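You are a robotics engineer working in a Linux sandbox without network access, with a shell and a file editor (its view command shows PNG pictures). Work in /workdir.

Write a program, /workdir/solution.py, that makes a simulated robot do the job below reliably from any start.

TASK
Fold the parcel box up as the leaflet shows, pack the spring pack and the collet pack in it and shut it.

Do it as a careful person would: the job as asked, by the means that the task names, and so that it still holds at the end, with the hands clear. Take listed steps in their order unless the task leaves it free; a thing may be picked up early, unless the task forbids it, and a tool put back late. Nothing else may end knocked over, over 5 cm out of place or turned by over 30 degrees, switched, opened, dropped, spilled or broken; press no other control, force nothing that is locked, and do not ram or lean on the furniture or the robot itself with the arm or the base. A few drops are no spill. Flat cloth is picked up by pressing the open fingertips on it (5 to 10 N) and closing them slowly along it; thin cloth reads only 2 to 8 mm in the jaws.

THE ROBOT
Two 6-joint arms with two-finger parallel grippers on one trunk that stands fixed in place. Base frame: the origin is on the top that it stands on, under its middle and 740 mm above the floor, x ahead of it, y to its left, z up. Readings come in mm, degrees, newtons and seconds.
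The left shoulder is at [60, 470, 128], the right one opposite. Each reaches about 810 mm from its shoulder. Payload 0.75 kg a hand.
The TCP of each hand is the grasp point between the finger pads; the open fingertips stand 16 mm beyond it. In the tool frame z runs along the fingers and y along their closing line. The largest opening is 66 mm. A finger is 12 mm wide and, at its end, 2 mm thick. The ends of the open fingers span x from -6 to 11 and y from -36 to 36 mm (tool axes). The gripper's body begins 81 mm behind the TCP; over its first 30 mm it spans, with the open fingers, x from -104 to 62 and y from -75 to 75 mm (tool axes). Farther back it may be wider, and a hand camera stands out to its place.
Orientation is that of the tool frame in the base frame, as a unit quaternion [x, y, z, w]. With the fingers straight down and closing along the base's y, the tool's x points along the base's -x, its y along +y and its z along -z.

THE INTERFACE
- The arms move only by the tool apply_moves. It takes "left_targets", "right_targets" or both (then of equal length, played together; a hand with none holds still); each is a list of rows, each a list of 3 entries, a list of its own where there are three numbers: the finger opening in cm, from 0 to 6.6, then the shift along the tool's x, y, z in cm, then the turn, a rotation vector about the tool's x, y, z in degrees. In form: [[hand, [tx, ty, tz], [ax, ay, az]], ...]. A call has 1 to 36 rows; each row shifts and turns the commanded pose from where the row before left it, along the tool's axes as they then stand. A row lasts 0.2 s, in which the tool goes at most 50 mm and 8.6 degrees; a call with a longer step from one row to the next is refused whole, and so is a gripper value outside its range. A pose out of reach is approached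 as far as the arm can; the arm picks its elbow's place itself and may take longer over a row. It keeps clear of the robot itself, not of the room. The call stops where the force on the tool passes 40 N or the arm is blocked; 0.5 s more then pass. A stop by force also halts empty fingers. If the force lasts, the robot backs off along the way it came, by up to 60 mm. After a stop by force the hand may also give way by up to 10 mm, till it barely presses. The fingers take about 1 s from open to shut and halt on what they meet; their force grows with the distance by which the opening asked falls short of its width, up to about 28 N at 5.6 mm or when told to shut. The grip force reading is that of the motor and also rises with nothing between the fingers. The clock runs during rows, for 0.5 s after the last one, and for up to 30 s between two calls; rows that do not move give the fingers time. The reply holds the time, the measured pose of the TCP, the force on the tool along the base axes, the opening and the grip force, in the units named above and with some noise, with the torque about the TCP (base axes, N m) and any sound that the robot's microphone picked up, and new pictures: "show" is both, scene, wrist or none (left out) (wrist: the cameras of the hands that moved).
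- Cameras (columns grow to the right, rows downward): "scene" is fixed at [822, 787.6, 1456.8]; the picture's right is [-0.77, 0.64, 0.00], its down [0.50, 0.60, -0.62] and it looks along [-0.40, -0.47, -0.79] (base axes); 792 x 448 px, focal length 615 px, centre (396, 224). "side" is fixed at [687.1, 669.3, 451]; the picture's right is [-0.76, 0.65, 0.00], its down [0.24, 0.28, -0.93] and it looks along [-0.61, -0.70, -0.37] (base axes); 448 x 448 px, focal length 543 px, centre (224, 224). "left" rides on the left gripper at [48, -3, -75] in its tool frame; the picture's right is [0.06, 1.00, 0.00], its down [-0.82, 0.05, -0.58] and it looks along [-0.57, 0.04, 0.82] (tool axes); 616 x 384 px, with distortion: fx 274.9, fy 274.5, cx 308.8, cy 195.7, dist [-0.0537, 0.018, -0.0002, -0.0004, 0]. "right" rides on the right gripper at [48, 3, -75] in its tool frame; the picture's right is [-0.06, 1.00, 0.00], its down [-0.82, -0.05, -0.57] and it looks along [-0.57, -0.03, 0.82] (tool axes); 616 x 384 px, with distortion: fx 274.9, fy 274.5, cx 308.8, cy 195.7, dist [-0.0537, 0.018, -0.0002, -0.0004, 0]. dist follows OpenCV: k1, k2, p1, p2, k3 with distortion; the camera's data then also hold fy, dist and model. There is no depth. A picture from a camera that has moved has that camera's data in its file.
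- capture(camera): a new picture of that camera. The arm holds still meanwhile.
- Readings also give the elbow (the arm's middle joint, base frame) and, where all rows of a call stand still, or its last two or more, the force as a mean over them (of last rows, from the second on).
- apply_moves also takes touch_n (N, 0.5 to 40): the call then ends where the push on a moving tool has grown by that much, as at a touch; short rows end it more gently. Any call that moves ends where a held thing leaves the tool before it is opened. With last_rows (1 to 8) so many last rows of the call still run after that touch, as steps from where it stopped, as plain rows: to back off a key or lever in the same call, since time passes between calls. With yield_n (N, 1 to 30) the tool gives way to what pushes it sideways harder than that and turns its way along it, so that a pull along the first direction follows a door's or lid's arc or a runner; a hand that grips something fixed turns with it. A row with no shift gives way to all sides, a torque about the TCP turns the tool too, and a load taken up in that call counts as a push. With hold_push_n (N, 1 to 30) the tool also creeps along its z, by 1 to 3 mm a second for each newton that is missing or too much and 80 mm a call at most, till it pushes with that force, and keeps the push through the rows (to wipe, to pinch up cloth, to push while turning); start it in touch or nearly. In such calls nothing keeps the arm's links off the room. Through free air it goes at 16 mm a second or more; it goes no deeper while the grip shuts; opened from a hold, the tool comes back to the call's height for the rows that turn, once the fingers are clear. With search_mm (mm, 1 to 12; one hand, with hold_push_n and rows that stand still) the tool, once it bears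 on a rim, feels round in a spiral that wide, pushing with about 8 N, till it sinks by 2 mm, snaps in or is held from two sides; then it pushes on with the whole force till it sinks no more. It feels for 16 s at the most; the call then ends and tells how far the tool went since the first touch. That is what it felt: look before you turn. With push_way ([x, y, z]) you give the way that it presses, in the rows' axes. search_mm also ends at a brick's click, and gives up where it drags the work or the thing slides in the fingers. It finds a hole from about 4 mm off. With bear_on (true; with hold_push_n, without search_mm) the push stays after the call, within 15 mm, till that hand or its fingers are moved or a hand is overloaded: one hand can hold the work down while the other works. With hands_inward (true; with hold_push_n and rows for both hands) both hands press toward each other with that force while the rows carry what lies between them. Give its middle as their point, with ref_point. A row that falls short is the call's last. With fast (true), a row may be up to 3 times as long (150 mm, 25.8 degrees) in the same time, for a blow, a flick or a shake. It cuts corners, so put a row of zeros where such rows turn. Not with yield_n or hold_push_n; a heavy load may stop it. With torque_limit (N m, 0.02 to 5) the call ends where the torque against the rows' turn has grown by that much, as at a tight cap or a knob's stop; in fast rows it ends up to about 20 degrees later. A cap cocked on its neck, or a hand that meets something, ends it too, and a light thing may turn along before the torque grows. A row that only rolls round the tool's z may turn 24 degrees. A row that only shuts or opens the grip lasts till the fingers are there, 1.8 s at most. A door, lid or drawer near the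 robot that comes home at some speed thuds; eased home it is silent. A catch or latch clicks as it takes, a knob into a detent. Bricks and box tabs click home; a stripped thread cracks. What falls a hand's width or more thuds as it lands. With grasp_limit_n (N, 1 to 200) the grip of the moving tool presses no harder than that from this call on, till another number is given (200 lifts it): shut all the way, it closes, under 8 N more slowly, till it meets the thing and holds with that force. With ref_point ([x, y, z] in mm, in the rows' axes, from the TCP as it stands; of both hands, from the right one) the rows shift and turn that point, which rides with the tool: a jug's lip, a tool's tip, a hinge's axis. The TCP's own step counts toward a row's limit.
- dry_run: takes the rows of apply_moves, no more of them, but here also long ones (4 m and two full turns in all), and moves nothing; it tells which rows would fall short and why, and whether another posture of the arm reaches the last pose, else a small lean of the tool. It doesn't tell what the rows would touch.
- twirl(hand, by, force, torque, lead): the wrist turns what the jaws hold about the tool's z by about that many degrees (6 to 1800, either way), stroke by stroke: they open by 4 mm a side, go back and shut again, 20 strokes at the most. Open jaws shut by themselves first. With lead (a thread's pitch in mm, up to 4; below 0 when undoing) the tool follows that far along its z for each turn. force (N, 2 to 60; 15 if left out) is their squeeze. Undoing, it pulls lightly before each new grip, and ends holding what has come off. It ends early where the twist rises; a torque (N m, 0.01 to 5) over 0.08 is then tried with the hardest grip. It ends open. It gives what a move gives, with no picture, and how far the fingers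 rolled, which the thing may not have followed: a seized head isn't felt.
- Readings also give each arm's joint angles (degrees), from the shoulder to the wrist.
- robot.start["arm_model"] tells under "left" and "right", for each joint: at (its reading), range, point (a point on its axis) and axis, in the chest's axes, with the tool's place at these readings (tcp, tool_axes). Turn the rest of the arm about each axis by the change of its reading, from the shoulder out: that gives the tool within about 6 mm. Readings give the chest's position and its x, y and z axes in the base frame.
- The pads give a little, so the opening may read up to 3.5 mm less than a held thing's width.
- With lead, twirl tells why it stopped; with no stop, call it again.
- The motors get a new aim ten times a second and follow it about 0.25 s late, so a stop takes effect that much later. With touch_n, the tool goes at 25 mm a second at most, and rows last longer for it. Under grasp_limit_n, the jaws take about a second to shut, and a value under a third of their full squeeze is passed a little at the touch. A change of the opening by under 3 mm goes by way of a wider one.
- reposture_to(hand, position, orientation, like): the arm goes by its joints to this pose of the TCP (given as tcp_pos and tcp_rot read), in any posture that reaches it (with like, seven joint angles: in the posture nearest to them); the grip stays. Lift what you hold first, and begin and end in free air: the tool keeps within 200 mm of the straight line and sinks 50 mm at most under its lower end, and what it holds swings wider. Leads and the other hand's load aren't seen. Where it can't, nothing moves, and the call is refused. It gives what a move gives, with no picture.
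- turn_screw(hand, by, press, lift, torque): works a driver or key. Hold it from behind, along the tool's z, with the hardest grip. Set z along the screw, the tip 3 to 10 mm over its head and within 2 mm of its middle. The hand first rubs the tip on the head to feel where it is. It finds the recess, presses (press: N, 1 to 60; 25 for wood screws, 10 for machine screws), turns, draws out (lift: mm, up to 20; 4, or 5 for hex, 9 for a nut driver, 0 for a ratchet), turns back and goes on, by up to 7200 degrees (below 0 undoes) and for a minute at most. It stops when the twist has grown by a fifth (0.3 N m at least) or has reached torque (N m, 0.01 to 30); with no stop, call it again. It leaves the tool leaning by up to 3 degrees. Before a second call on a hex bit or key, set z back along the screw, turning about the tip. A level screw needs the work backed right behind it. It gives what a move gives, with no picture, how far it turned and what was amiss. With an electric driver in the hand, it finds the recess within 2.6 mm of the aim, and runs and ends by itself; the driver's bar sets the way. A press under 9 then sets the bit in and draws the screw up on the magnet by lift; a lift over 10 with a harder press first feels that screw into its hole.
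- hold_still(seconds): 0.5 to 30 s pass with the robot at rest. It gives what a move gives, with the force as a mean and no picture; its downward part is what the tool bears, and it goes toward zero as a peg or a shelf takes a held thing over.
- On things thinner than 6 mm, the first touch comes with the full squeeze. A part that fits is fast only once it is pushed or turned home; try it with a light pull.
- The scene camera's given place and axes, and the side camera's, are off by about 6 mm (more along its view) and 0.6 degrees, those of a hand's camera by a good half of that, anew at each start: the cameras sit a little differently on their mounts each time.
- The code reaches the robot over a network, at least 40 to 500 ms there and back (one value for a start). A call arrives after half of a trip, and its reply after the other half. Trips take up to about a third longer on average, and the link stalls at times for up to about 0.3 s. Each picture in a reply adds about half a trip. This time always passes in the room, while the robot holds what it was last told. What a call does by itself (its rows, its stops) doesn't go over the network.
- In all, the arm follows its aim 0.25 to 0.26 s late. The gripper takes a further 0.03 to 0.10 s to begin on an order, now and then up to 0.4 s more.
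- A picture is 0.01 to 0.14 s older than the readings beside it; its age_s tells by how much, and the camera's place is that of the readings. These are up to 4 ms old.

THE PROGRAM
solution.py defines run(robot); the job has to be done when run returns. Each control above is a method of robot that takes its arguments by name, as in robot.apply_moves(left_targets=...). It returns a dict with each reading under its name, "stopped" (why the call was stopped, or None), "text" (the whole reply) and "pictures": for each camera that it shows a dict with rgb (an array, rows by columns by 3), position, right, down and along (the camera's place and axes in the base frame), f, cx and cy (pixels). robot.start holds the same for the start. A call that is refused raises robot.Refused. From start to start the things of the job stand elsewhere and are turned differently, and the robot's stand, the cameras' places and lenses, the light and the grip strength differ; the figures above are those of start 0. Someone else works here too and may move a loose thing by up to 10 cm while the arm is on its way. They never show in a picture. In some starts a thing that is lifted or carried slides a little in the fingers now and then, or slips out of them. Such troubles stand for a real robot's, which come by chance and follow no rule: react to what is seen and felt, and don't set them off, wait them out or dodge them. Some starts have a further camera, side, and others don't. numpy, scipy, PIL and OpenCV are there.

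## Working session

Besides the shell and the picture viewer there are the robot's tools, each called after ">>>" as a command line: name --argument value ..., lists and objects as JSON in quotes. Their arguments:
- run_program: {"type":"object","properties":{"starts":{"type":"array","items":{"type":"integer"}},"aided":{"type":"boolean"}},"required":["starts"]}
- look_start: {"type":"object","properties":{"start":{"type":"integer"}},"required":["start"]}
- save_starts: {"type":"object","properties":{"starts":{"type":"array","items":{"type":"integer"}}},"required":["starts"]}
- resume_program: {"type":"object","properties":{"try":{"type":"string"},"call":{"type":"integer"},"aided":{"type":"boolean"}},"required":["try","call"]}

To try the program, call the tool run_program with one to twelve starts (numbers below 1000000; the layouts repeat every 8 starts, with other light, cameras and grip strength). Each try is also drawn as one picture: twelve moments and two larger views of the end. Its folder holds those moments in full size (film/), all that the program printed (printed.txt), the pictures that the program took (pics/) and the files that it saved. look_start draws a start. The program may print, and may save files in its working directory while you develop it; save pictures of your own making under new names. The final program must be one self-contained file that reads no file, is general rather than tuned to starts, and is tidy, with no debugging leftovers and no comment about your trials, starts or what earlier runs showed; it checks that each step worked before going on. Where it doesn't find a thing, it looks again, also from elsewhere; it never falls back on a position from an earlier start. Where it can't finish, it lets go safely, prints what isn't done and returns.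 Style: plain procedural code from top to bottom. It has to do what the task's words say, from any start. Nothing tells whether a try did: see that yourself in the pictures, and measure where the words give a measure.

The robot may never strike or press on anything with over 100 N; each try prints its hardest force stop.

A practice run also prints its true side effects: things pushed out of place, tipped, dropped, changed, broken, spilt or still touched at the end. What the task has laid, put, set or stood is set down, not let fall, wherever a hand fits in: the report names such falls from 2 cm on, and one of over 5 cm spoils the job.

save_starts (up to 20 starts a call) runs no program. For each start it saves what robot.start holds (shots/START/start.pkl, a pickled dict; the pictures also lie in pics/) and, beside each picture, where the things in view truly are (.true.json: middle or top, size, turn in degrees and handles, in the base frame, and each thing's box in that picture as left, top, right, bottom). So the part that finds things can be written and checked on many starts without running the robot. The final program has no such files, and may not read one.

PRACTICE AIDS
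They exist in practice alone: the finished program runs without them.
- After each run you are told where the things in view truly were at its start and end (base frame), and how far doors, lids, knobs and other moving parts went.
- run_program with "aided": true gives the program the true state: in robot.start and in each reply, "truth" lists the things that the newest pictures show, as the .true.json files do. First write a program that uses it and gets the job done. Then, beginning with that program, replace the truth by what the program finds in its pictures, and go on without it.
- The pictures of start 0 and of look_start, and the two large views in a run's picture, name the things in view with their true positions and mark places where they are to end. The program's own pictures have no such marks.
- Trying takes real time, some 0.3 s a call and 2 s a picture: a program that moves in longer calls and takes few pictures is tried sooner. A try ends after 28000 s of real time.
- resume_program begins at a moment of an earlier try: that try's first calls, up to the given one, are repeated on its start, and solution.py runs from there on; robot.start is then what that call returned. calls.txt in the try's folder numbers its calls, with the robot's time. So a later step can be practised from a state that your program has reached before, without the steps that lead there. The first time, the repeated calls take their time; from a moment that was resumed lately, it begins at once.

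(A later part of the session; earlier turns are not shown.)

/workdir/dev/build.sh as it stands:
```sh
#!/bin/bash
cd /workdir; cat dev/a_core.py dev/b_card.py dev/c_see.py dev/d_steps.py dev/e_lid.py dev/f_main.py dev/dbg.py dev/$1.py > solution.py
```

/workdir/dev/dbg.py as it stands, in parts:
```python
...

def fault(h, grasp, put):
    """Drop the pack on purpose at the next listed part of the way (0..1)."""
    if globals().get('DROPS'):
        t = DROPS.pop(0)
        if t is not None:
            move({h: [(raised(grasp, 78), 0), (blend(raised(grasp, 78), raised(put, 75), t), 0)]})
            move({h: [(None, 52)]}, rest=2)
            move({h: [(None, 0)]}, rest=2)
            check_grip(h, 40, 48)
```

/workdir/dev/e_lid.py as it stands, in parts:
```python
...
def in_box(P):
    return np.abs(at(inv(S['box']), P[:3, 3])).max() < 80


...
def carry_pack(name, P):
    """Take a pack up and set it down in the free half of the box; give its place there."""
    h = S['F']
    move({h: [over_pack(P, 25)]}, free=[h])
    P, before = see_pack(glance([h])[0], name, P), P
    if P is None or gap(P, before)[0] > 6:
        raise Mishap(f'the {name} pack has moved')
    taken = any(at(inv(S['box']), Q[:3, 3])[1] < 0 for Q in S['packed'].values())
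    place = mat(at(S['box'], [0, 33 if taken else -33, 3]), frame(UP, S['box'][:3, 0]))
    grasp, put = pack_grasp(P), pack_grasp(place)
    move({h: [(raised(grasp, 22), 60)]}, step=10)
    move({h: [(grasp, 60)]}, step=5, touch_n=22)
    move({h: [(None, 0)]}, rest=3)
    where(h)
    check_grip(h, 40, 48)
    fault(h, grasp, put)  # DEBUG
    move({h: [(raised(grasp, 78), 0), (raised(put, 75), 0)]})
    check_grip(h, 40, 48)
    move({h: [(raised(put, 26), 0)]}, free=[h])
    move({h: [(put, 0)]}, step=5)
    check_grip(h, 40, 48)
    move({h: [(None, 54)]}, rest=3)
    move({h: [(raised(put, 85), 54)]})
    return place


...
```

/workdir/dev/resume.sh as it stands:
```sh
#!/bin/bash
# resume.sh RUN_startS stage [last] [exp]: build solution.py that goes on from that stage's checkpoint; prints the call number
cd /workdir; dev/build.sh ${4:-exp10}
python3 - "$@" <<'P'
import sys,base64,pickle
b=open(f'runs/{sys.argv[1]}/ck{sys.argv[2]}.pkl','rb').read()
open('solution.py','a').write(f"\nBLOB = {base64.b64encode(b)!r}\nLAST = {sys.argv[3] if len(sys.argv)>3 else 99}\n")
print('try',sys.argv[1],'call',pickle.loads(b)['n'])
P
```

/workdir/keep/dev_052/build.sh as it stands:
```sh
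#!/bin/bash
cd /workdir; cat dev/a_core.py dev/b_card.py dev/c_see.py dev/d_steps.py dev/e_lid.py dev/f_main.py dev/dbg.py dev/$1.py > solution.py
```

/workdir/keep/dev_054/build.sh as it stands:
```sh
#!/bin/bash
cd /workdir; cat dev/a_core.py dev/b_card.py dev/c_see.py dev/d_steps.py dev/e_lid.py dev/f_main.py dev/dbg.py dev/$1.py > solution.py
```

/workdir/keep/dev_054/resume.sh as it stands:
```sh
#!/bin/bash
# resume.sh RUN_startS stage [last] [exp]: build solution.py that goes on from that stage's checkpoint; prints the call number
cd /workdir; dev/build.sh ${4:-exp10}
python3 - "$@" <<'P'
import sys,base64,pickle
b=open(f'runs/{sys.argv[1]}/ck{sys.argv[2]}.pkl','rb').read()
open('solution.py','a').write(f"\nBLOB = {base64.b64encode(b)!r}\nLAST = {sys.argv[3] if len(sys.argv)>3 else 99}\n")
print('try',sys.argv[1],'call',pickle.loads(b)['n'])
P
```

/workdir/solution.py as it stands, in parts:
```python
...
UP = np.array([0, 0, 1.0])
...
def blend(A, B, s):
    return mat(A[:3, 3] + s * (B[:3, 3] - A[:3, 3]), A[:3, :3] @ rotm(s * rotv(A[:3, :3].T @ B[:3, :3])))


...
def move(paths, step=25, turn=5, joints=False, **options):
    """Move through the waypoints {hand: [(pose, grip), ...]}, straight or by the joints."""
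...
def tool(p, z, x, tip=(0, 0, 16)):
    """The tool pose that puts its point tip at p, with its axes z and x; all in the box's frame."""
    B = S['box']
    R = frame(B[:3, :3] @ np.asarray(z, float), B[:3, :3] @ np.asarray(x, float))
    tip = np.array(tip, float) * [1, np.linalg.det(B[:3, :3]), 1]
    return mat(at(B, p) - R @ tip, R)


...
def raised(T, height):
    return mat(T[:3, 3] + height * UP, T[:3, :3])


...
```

>>> resume_program --try "054_start43" --call 274 --aided true

```text
start 43: the program ran to its end; ended at 957 s after 117 calls; force stops 0; side effects: none; picture: runs/057_start43/film.png
truly, at the start (base frame, mm): parcel box middle [211.0, -2.0, 2.0], turned 173.0 degrees; spring pack middle [67.0, 313.0, 9.0], turned -155.0 degrees; parcel box inside top [210.0, -4.0, 3.0], turned 173.0 degrees; collet pack middle [200.0, 322.0, 9.0], turned -144.0 degrees; parcel box left side middle [328.0, -17.0, 2.0], turned to 0.0 degrees (shut 90.0, open 0.0); parcel box left front ear middle [343.0, 105.0, 2.0], turned to -0.0 degrees (shut 90.0, open 0.0); parcel box left back ear middle [312.0, -138.0, 2.0], turned to 0.0 degrees (shut 90.0, open 0.0); parcel box front wall middle [226.0, 120.0, 2.0], turned to -0.0 degrees (shut 90.0, open 0.0); parcel box back wall middle [195.0, -124.0, 2.0], turned to -0.0 degrees (shut 90.0, open 0.0); parcel box wall top middle [230.0, 150.0, 2.0], turned to -0.0 degrees (shut 90.0, open 0.0); parcel box inner wall middle [234.0, 179.0, 2.0], turned to -0.0 degrees (shut 90.0, open 0.0); parcel box right side middle [93.0, 13.0, 2.0], turned to 0.0 degrees (shut 90.0, open 0.0); parcel box right front ear middle [109.0, 134.0, 2.0], turned to -0.0 degrees (shut 90.0, open 0.0);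 parcel box right back ear middle [78.0, -109.0, 2.0], turned to 0.0 degrees (shut 90.0, open 0.0); parcel box left lid wing middle [287.0, -258.0, 2.0], turned to 0.0 degrees (shut 90.0, open 0.0); parcel box lid middle [180.0, -241.0, 2.0], turned to 0.0 degrees (shut 90.0, open 0.0)
truly, at the end (base frame, mm): parcel box middle [236.0, 66.0, 2.0], turned 180.0 degrees; spring pack middle [162.0, 129.0, 64.0], turned -170.0 degrees; parcel box inside top [236.0, 65.0, 3.0], turned 180.0 degrees; collet pack middle [200.0, 322.0, 9.0], turned -144.0 degrees; parcel box lid middle [234.0, -162.0, 60.0], turned to 1.0 degrees (shut 90.0, open 0.0); parcel box left lid wing middle [333.0, -159.0, 77.0], turned to 54.9 degrees (shut 90.0, open 0.0); parcel box lid flap middle [233.0, -248.0, 120.0], turned to 59.5 degrees (shut 90.0, open 0.0); parcel box right lid wing middle [135.0, -158.0, 77.0], turned to 54.8 degrees (shut 90.0, open 0.0); parcel box wall top middle [236.0, 160.0, 55.0], turned to 83.7 degrees (shut 90.0, open 0.0); parcel box front wall middle [236.0, 163.0, 28.0], turned to 89.5 degrees (shut 90.0, open 0.0); parcel box left back ear middle [298.0, -32.0, 29.0], turned to 81.0 degrees (shut 90.0, open 0.0); parcel box back wall middle [235.0, -55.0, 12.0], turned to 23.3 degrees (shut 90.0, open 0.0); parcel box inner wall middle [236.0, 156.0, 29.0], turned to 95.5 degrees (shut 90.0, open 0.0); parcel box left front ear middle [299.0, 159.0, 29.0], turned to 89.9 degrees (shut 90.0, open 0.0); parcel box right back ear middle [172.0, -31.0, 29.0], turned to 81.0 degrees (shut 90.0, open 0.0); parcel box left side middle [328.0, 66.0, 28.0], turned to 88.8 degrees (shut 90.0, open 0.0)
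truly, parts that move: parcel box left side turns from 90 (shut) to 0 (open) degrees: 0 at the start, 0 to 88.8 on the way, 88.8 at the end; parcel box left front ear turns from 90 (shut) to 0 (open) degrees: -0 at the start, -0 to 89.9 on the way, 89.9 at the end; parcel box left back ear turns from 90 (shut) to 0 (open) degrees: 0 at the start, 0 to 81 on the way, 81 at the end; parcel box front wall turns from 90 (shut) to 0 (open) degrees: -0 at the start, -0 to 89.5 on the way, 89.5 at the end; parcel box back wall turns from 90 (shut) to 0 (open) degrees: -0 at the start, -0 to 23.3 on the way, 23.3 at the end; parcel box wall top turns from 90 (shut) to 0 (open) degrees: -0 at the start, -0 to 83.7 on the way, 83.7 at the end; parcel box inner wall turns from 90 (shut) to 0 (open) degrees: -0 at the start, -0 to 95.5 on the way, 95.5 at the end; parcel box right side turns from 90 (shut) to 0 (open) degrees: 0 at the start, 0 to 88.8 on the way, 88.8 at the end
Trouble with packing: the left hand's grip reads 0.0 mm.
Trouble with packing: the spring pack is not to be seen.
Trouble with packing: the spring pack is not to be seen.
Trouble with packing: the spring pack is not to be seen.
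Trouble with packing: the spring pack is not to be seen.
STUCK packing keeps going wrong
```

```bash
cd /workdir; cut -c1-150 runs/057_start43/story.txt
```

```text
-- 14 packing 274
  [5] spring clear 0.94 [ 58.2 312.6   0. ] 25 (array([ 58.9, 312.9,   9. ]), -155.0, 0)
  [5] collet clear 0.53 [189.6 322.    0. ] 38 (array([191.9, 321.7,   9. ]), -144.0, 0)
[12] t=740 look q0.50 [227.6  65.9] err[ 0.3 -0.1 -0.1] moved[-0.3 -0.   0. ] | back=23 e++=90 e+-=81 e-+=90 e--=81 flap=60 front=90 inner=96 top=84 w
  [17] spring clear 0.95 [ 58.8 252.    0. ] 25 (array([ 59.8, 253.9,   9. ]), -156.0, 0)
  [17] collet clear 0.46 [189.4 320.5   0. ] 35 (array([191.9, 321.7,   9. ]), -144.0, 0)
  [19] spring clear 1.00 [ 58.8 252.    0. ] 25 (array([ 59.8, 253.9,   9. ]), -156.0, 0)
      l at[-166.1  185.8    2.9] off[ 1.3 -0.3 -0.1] F[-1.  -1.3 10. ] g44.4
Trouble with packing: the left hand's grip reads 0.0 mm.
    in fill_box:1168 put_pack:1161 carry_pack:1140 fault:1553 check_grip:680
[35] t=789 look q0.44 [227.7  65.9] err[ 0.5 -0.1 -0.1] moved[-0.3  0.1  0.1] | s+=89
Trouble with packing: the spring pack is not to be seen.
    in fill_box:1168 put_pack:1153 find_pack:1083
[54] t=830 look q0.44 [227.5  65.9] err[ 0.2 -0.1 -0.1] moved[-0.5  0.1  0.1] |
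  [65] spring clear 0.01 [139.9 190.6   0. ] 12 (array([153.7, 128.7,  64. ]), -170.0, 3)
Trouble with packing: the spring pack is not to be seen.
    in fill_box:1168 put_pack:1153 find_pack:1083
[75] t=873 look q0.44 [227.6  65.9] err[ 0.4 -0.1 -0.1] moved[-0.2  0.1  0.1] |
Trouble with packing: the spring pack is not to be seen.
    in fill_box:1168 put_pack:1153 find_pack:1083
[94] t=913 look q0.44 [227.7  65.8] err[ 0.4 -0.2 -0.1] moved[-0.4  0.1  0.1] |
  [99] spring clear 0.01 [102.7 253.8   0. ] 120 (array([153.7, 128.7,  64. ]), -170.0, 3)
  [107] spring clear 0.01 [139.1 187.7   0. ] 10 (array([153.7, 128.7,  64. ]), -170.0, 3)
Trouble with packing: the spring pack is not to be seen.
    in fill_box:1168 put_pack:1153 find_pack:1083
[117] t=957 look q0.44 [227.7  66.1] err[ 0.4  0.1 -0.1] moved[-0.4  0.2  0.1] |
STUCK packing keeps going wrong
```

```bash
cd /workdir; python3 - <<'E'
def sub(f, old, new):
    s=open(f).read(); assert s.count(old)==1,(f,old,s.count(old)); open(f,'w').write(s.replace(old,new))
sub('dev/e_lid.py',"""    fault(h, grasp, put)  # DEBUG
    move({h: [(raised(grasp, 78), 0), (raised(put, 75), 0)]})
""","""    gate = put if in_box(P) else tool([0, 135, 6], -UP, [-1, 0, 0], (3, 0, 16))
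    fault(h, grasp, gate, put)  # DEBUG
    move({h: [(raised(T, 75), 0) for T in (grasp, gate, put)]})
""")
sub('dev/dbg.py',"def fault(h, grasp, put):","def fault(h, grasp, gate, put):")
sub('dev/dbg.py',"[(raised(grasp, 78), 0), (blend(raised(grasp, 78), raised(put, 75), t), 0)]","[(raised(T, 75), 0) for T in (grasp, gate, tool([0, t, 6], -UP, [-1, 0, 0], (3, 0, 16)))]")
sub('dev/dbg.py',"at the next listed part of the way (0..1)","at the next listed b")
E
dev/resume.sh 054_start43 13 15; printf "SKIP=1\nDROPS=[108,None,80,None,None]\n" >> solution.py
```

```text
try 054_start43 call 274
```

>>> resume_program --try "054_start43" --call 274 --aided true

```text
start 43: the program ran to its end; ended at 1092 s after 172 calls; force stops 0; side effects: spares collets was dropped, not set down; collet pack was let fall 6 cm into its place; picture: runs/058_start43/film.png
truly, at the start (base frame, mm): parcel box middle [211.0, -2.0, 2.0], turned 173.0 degrees; spring pack middle [67.0, 313.0, 9.0], turned -155.0 degrees; parcel box inside top [210.0, -4.0, 3.0], turned 173.0 degrees; collet pack middle [200.0, 322.0, 9.0], turned -144.0 degrees; parcel box left side middle [328.0, -17.0, 2.0], turned to 0.0 degrees (shut 90.0, open 0.0); parcel box left front ear middle [343.0, 105.0, 2.0], turned to -0.0 degrees (shut 90.0, open 0.0); parcel box left back ear middle [312.0, -138.0, 2.0], turned to 0.0 degrees (shut 90.0, open 0.0); parcel box front wall middle [226.0, 120.0, 2.0], turned to -0.0 degrees (shut 90.0, open 0.0); parcel box back wall middle [195.0, -124.0, 2.0], turned to -0.0 degrees (shut 90.0, open 0.0); parcel box wall top middle [230.0, 150.0, 2.0], turned to -0.0 degrees (shut 90.0, open 0.0); parcel box inner wall middle [234.0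, 179.0, 2.0], turned to -0.0 degrees (shut 90.0, open 0.0); parcel box right side middle [93.0, 13.0, 2.0], turned to 0.0 degrees (shut 90.0, open 0.0); parcel box right front ear middle [109.0, 134.0, 2.0], turned to -0.0 degrees (shut 90.0, open 0.0); parcel box right back ear middle [78.0, -109.0, 2.0], turned to 0.0 degrees (shut 90.0, open 0.0); parcel box left lid wing middle [287.0, -258.0, 2.0], turned to 0.0 degrees (shut 90.0, open 0.0); parcel box lid middle [180.0, -241.0, 2.0], turned to 0.0 degrees (shut 90.0, open 0.0)
truly, at the end (base frame, mm): parcel box middle [236.0, 66.0, 2.0], turned 180.0 degrees; spring pack middle [236.0, 32.0, 12.0], turned 180.0 degrees; parcel box inside top [236.0, 65.0, 3.0], turned 180.0 degrees; collet pack middle [236.0, 135.0, 26.0], turned 179.0 degrees; parcel box lid middle [234.0, -163.0, 60.0], turned to 1.0 degrees (shut 90.0, open 0.0); parcel box left lid wing middle [333.0, -160.0, 77.0], turned to 54.9 degrees (shut 90.0, open 0.0); parcel box lid flap middle [233.0, -248.0, 120.0], turned to 59.5 degrees (shut 90.0, open 0.0); parcel box wall top middle [236.0, 160.0, 55.0], turned to 83.7 degrees (shut 90.0, open 0.0); parcel box right lid wing middle [135.0, -158.0, 77.0], turned to 54.8 degrees (shut 90.0, open 0.0); parcel box front wall middle [236.0, 163.0, 28.0], turned to 89.5 degrees (shut 90.0, open 0.0); parcel box inner wall middle [236.0, 156.0, 29.0], turned to 95.5 degrees (shut 90.0, open 0.0); parcel box left back ear middle [298.0, -32.0, 29.0], turned to 81.0 degrees (shut 90.0, open 0.0); parcel box back wall middle [235.0, -55.0, 12.0], turned to 23.3 degrees (shut 90.0, open 0.0); parcel box left front ear middle [299.0, 159.0, 29.0], turned to 89.9 degrees (shut 90.0, open 0.0);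 parcel box right back ear middle [172.0, -31.0, 29.0], turned to 81.0 degrees (shut 90.0, open 0.0); parcel box right front ear middle [174.0, 160.0, 29.0], turned to 89.9 degrees (shut 90.0, open 0.0)
truly, parts that move: parcel box left side turns from 90 (shut) to 0 (open) degrees: 0 at the start, 0 to 88.8 on the way, 88.8 at the end; parcel box left front ear turns from 90 (shut) to 0 (open) degrees: -0 at the start, -0 to 89.9 on the way, 89.9 at the end; parcel box left back ear turns from 90 (shut) to 0 (open) degrees: 0 at the start, 0 to 81 on the way, 81 at the end; parcel box front wall turns from 90 (shut) to 0 (open) degrees: -0 at the start, -0 to 89.5 on the way, 89.5 at the end; parcel box back wall turns from 90 (shut) to 0 (open) degrees: -0 at the start, -0 to 23.3 on the way, 23.3 at the end; parcel box wall top turns from 90 (shut) to 0 (open) degrees: -0 at the start, -0 to 83.7 on the way, 83.7 at the end; parcel box inner wall turns from 90 (shut) to 0 (open) degrees: -0 at the start, -0 to 95.5 on the way, 95.5 at the end; parcel box right side turns from 90 (shut) to 0 (open) degrees: 0 at the start, 0 to 88.8 on the way, 88.8 at the end
Trouble with packing: the left hand's grip reads 0.1 mm.
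Trouble with packing: the left hand's grip reads 0.0 mm.
Trouble with packing: the collet pack is not to be seen.
Trouble with packing: the collet pack is not to be seen.
Trouble with packing: the collet pack is not to be seen.
STUCK packing keeps going wrong
```

```bash
cd /workdir; cut -c1-150 runs/058_start43/story.txt
```

```text
-- 14 packing 274
  [5] spring clear 0.96 [ 58.8 311.5   0. ] 25 (array([ 58.9, 312.9,   9. ]), -155.0, 0)
  [5] collet clear 0.53 [190.7 321.4   0. ] 35 (array([191.9, 321.7,   9. ]), -144.0, 0)
[12] t=738 look q0.50 [227.5  66.1] err[ 0.3  0.1 -0.1] moved[-0.3 -0.   0. ] | back=23 e++=90 e+-=81 e-+=90 e--=81 flap=60 front=90 inner=96 top=84 w
  [17] spring clear 0.97 [ 58.2 253.6   0. ] 25 (array([ 58.8, 253.9,   9. ]), -156.0, 0)
  [17] collet clear 0.45 [189.5 321.1   0. ] 35 (array([191.9, 321.7,   9. ]), -144.0, 0)
  [19] spring clear 1.00 [ 58.8 252.4   0. ] 25 (array([ 58.8, 253.9,   9. ]), -156.0, 0)
      l at[-166.2  185.5    2.7] off[ 1.3 -0.8 -0.3] F[ 1.6 -0.5  6.5] g44.2
Trouble with packing: the left hand's grip reads 0.1 mm.
    in fill_box:1169 put_pack:1162 carry_pack:1141 fault:1554 check_grip:680
[35] t=787 look q0.50 [227.6  65.7] err[ 0.4 -0.2 -0.1] moved[-0.3 -0.1  0.1] |
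  [40] spring clear 0.51 [227.4 213.3   0. ] 178 (array([228.8, 213.6,   9. ]), 178.0, 180)
  [40] collet clear 0.84 [191.7 321.    0. ] 35 (array([191.9, 321.7,   9. ]), -144.0, 0)
[47] t=813 look q0.50 [227.8  65.7] err[ 0.5 -0.2 -0.1] moved[-0.4  0.2  0.1] |
  [52] spring clear 0.50 [227.  235.9   0. ] 178 (array([227.8, 235.6,   9. ]), 178.0, 180)
  [52] collet clear 0.93 [191.8 321.1   0. ] 35 (array([191.9, 321.7,   9. ]), -144.0, 0)
  [54] spring clear 0.48 [227.  234.7   0. ] 178 (array([227.8, 235.6,   9. ]), 178.0, 180)
      l at[  0.2 167.4   4.9] off[-0.6 -1.4  1.9] F[-0.6 -2.3 11.9] g44.1
  [64] spring clear 0.43 [228.8  31.5   3. ] 0 (array([227.5,  31.6,  12. ]), 180.0, 180)
  [69] collet clear 1.01 [190.8 322.3   0. ] 35 (array([191.9, 321.7,   9. ]), -144.0, 0)
  [69] spring clear 0.04 [ 76.2 311.    0. ] 130 (array([227.5,  31.6,  12. ]), 180.0, 180)
[76] t=879 look q0.50 [227.4  65.8] err[ 0.2 -0.2 -0.1] moved[-0.5  0.2  0.1] |
  [81] collet clear 0.94 [196.9 317.6   0. ] 40 (array([196.9, 317.7,   9. ]), -142.0, 0)
  [81] spring clear 0.04 [ 64.3 312.3   0. ] 135 (array([227.5,  31.6,  12. ]), 180.0, 180)
  [83] collet clear 1.37 [195.9 316.8   0. ] 38 (array([196.9, 317.7,   9. ]), -142.0, 0)
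      l at[-30.9 251.7   3.7] off[ 0.1 -1.   0.7] F[-0.9 -0.3  5.5] g44.1
Trouble with packing: the left hand's grip reads 0.0 mm.
    in fill_box:1169 put_pack:1162 carry_pack:1141 fault:1554 check_grip:680
[99] t=928 look q0.52 [227.5  66. ] err[ 0.3 -0.  -0.1] moved[-0.2  0.2  0.1] |
  [107] collet clear 0.10 [238.4 102.2   3. ] 0 (array([227.7, 134.6,  26. ]), 179.0, 90)
  [112] collet clear 0.10 [228.2 112.6   3. ] 0 (array([227.7, 134.6,  26. ]), 179.0, 90)
  [114] collet clear 0.09 [245.2 100.4   3. ] 0 (array([227.7, 134.6,  26. ]), 179.0, 90)
Trouble with packing: the collet pack is not to be seen.
    in fill_box:1169 put_pack:1154 find_pack:1083
[124] t=983 look q0.52 [227.5  65.9] err[ 0.3 -0.  -0.1] moved[-0.3  0.   0.1] |
  [132] collet clear 0.06 [223.2 147.1   3. ] 12 (array([227.7, 134.6,  26. ]), 179.0, 90)
  [137] collet clear 0.10 [234.5 102.3   3. ] 0 (array([227.7, 134.6,  26. ]), 179.0, 90)
Trouble with packing: the collet pack is not to be seen.
    in fill_box:1169 put_pack:1154 find_pack:1083
[147] t=1033 look q0.52 [227.6  65.7] err[ 0.4 -0.3 -0.1] moved[-0.3  0.   0.1] |
  [152] collet clear 0.10 [232.  111.5   3. ] 0 (array([227.7, 134.6,  26. ]), 179.0, 90)
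  [157] collet clear 0.09 [254.6 104.7   0. ] 0 (array([227.7, 134.6,  26. ]), 179.0, 90)
  [162] collet clear 0.10 [229.5 111.7   3. ] 0 (array([227.7, 134.6,  26. ]), 179.0, 90)
Trouble with packing: the collet pack is not to be seen.
    in fill_box:1169 put_pack:1154 find_pack:1083
[172] t=1092 look q0.53 [227.6  65.9] err[ 0.3 -0.1 -0.1] moved[-0.4  0.3  0.1] |
STUCK packing keeps going wrong
```

```bash
cd /workdir; dev/build.sh exp10; python3 dev/mock.py 1 | tail -4
```

```text
273 tuck_flap:1251 l.rail-lid=5 l.rail-flap=5 l.cam-flap=7
274 go_to_rest:1268 l.fing-lid=0 l.fing-flap=0
DONE
calls 274 time 714
```

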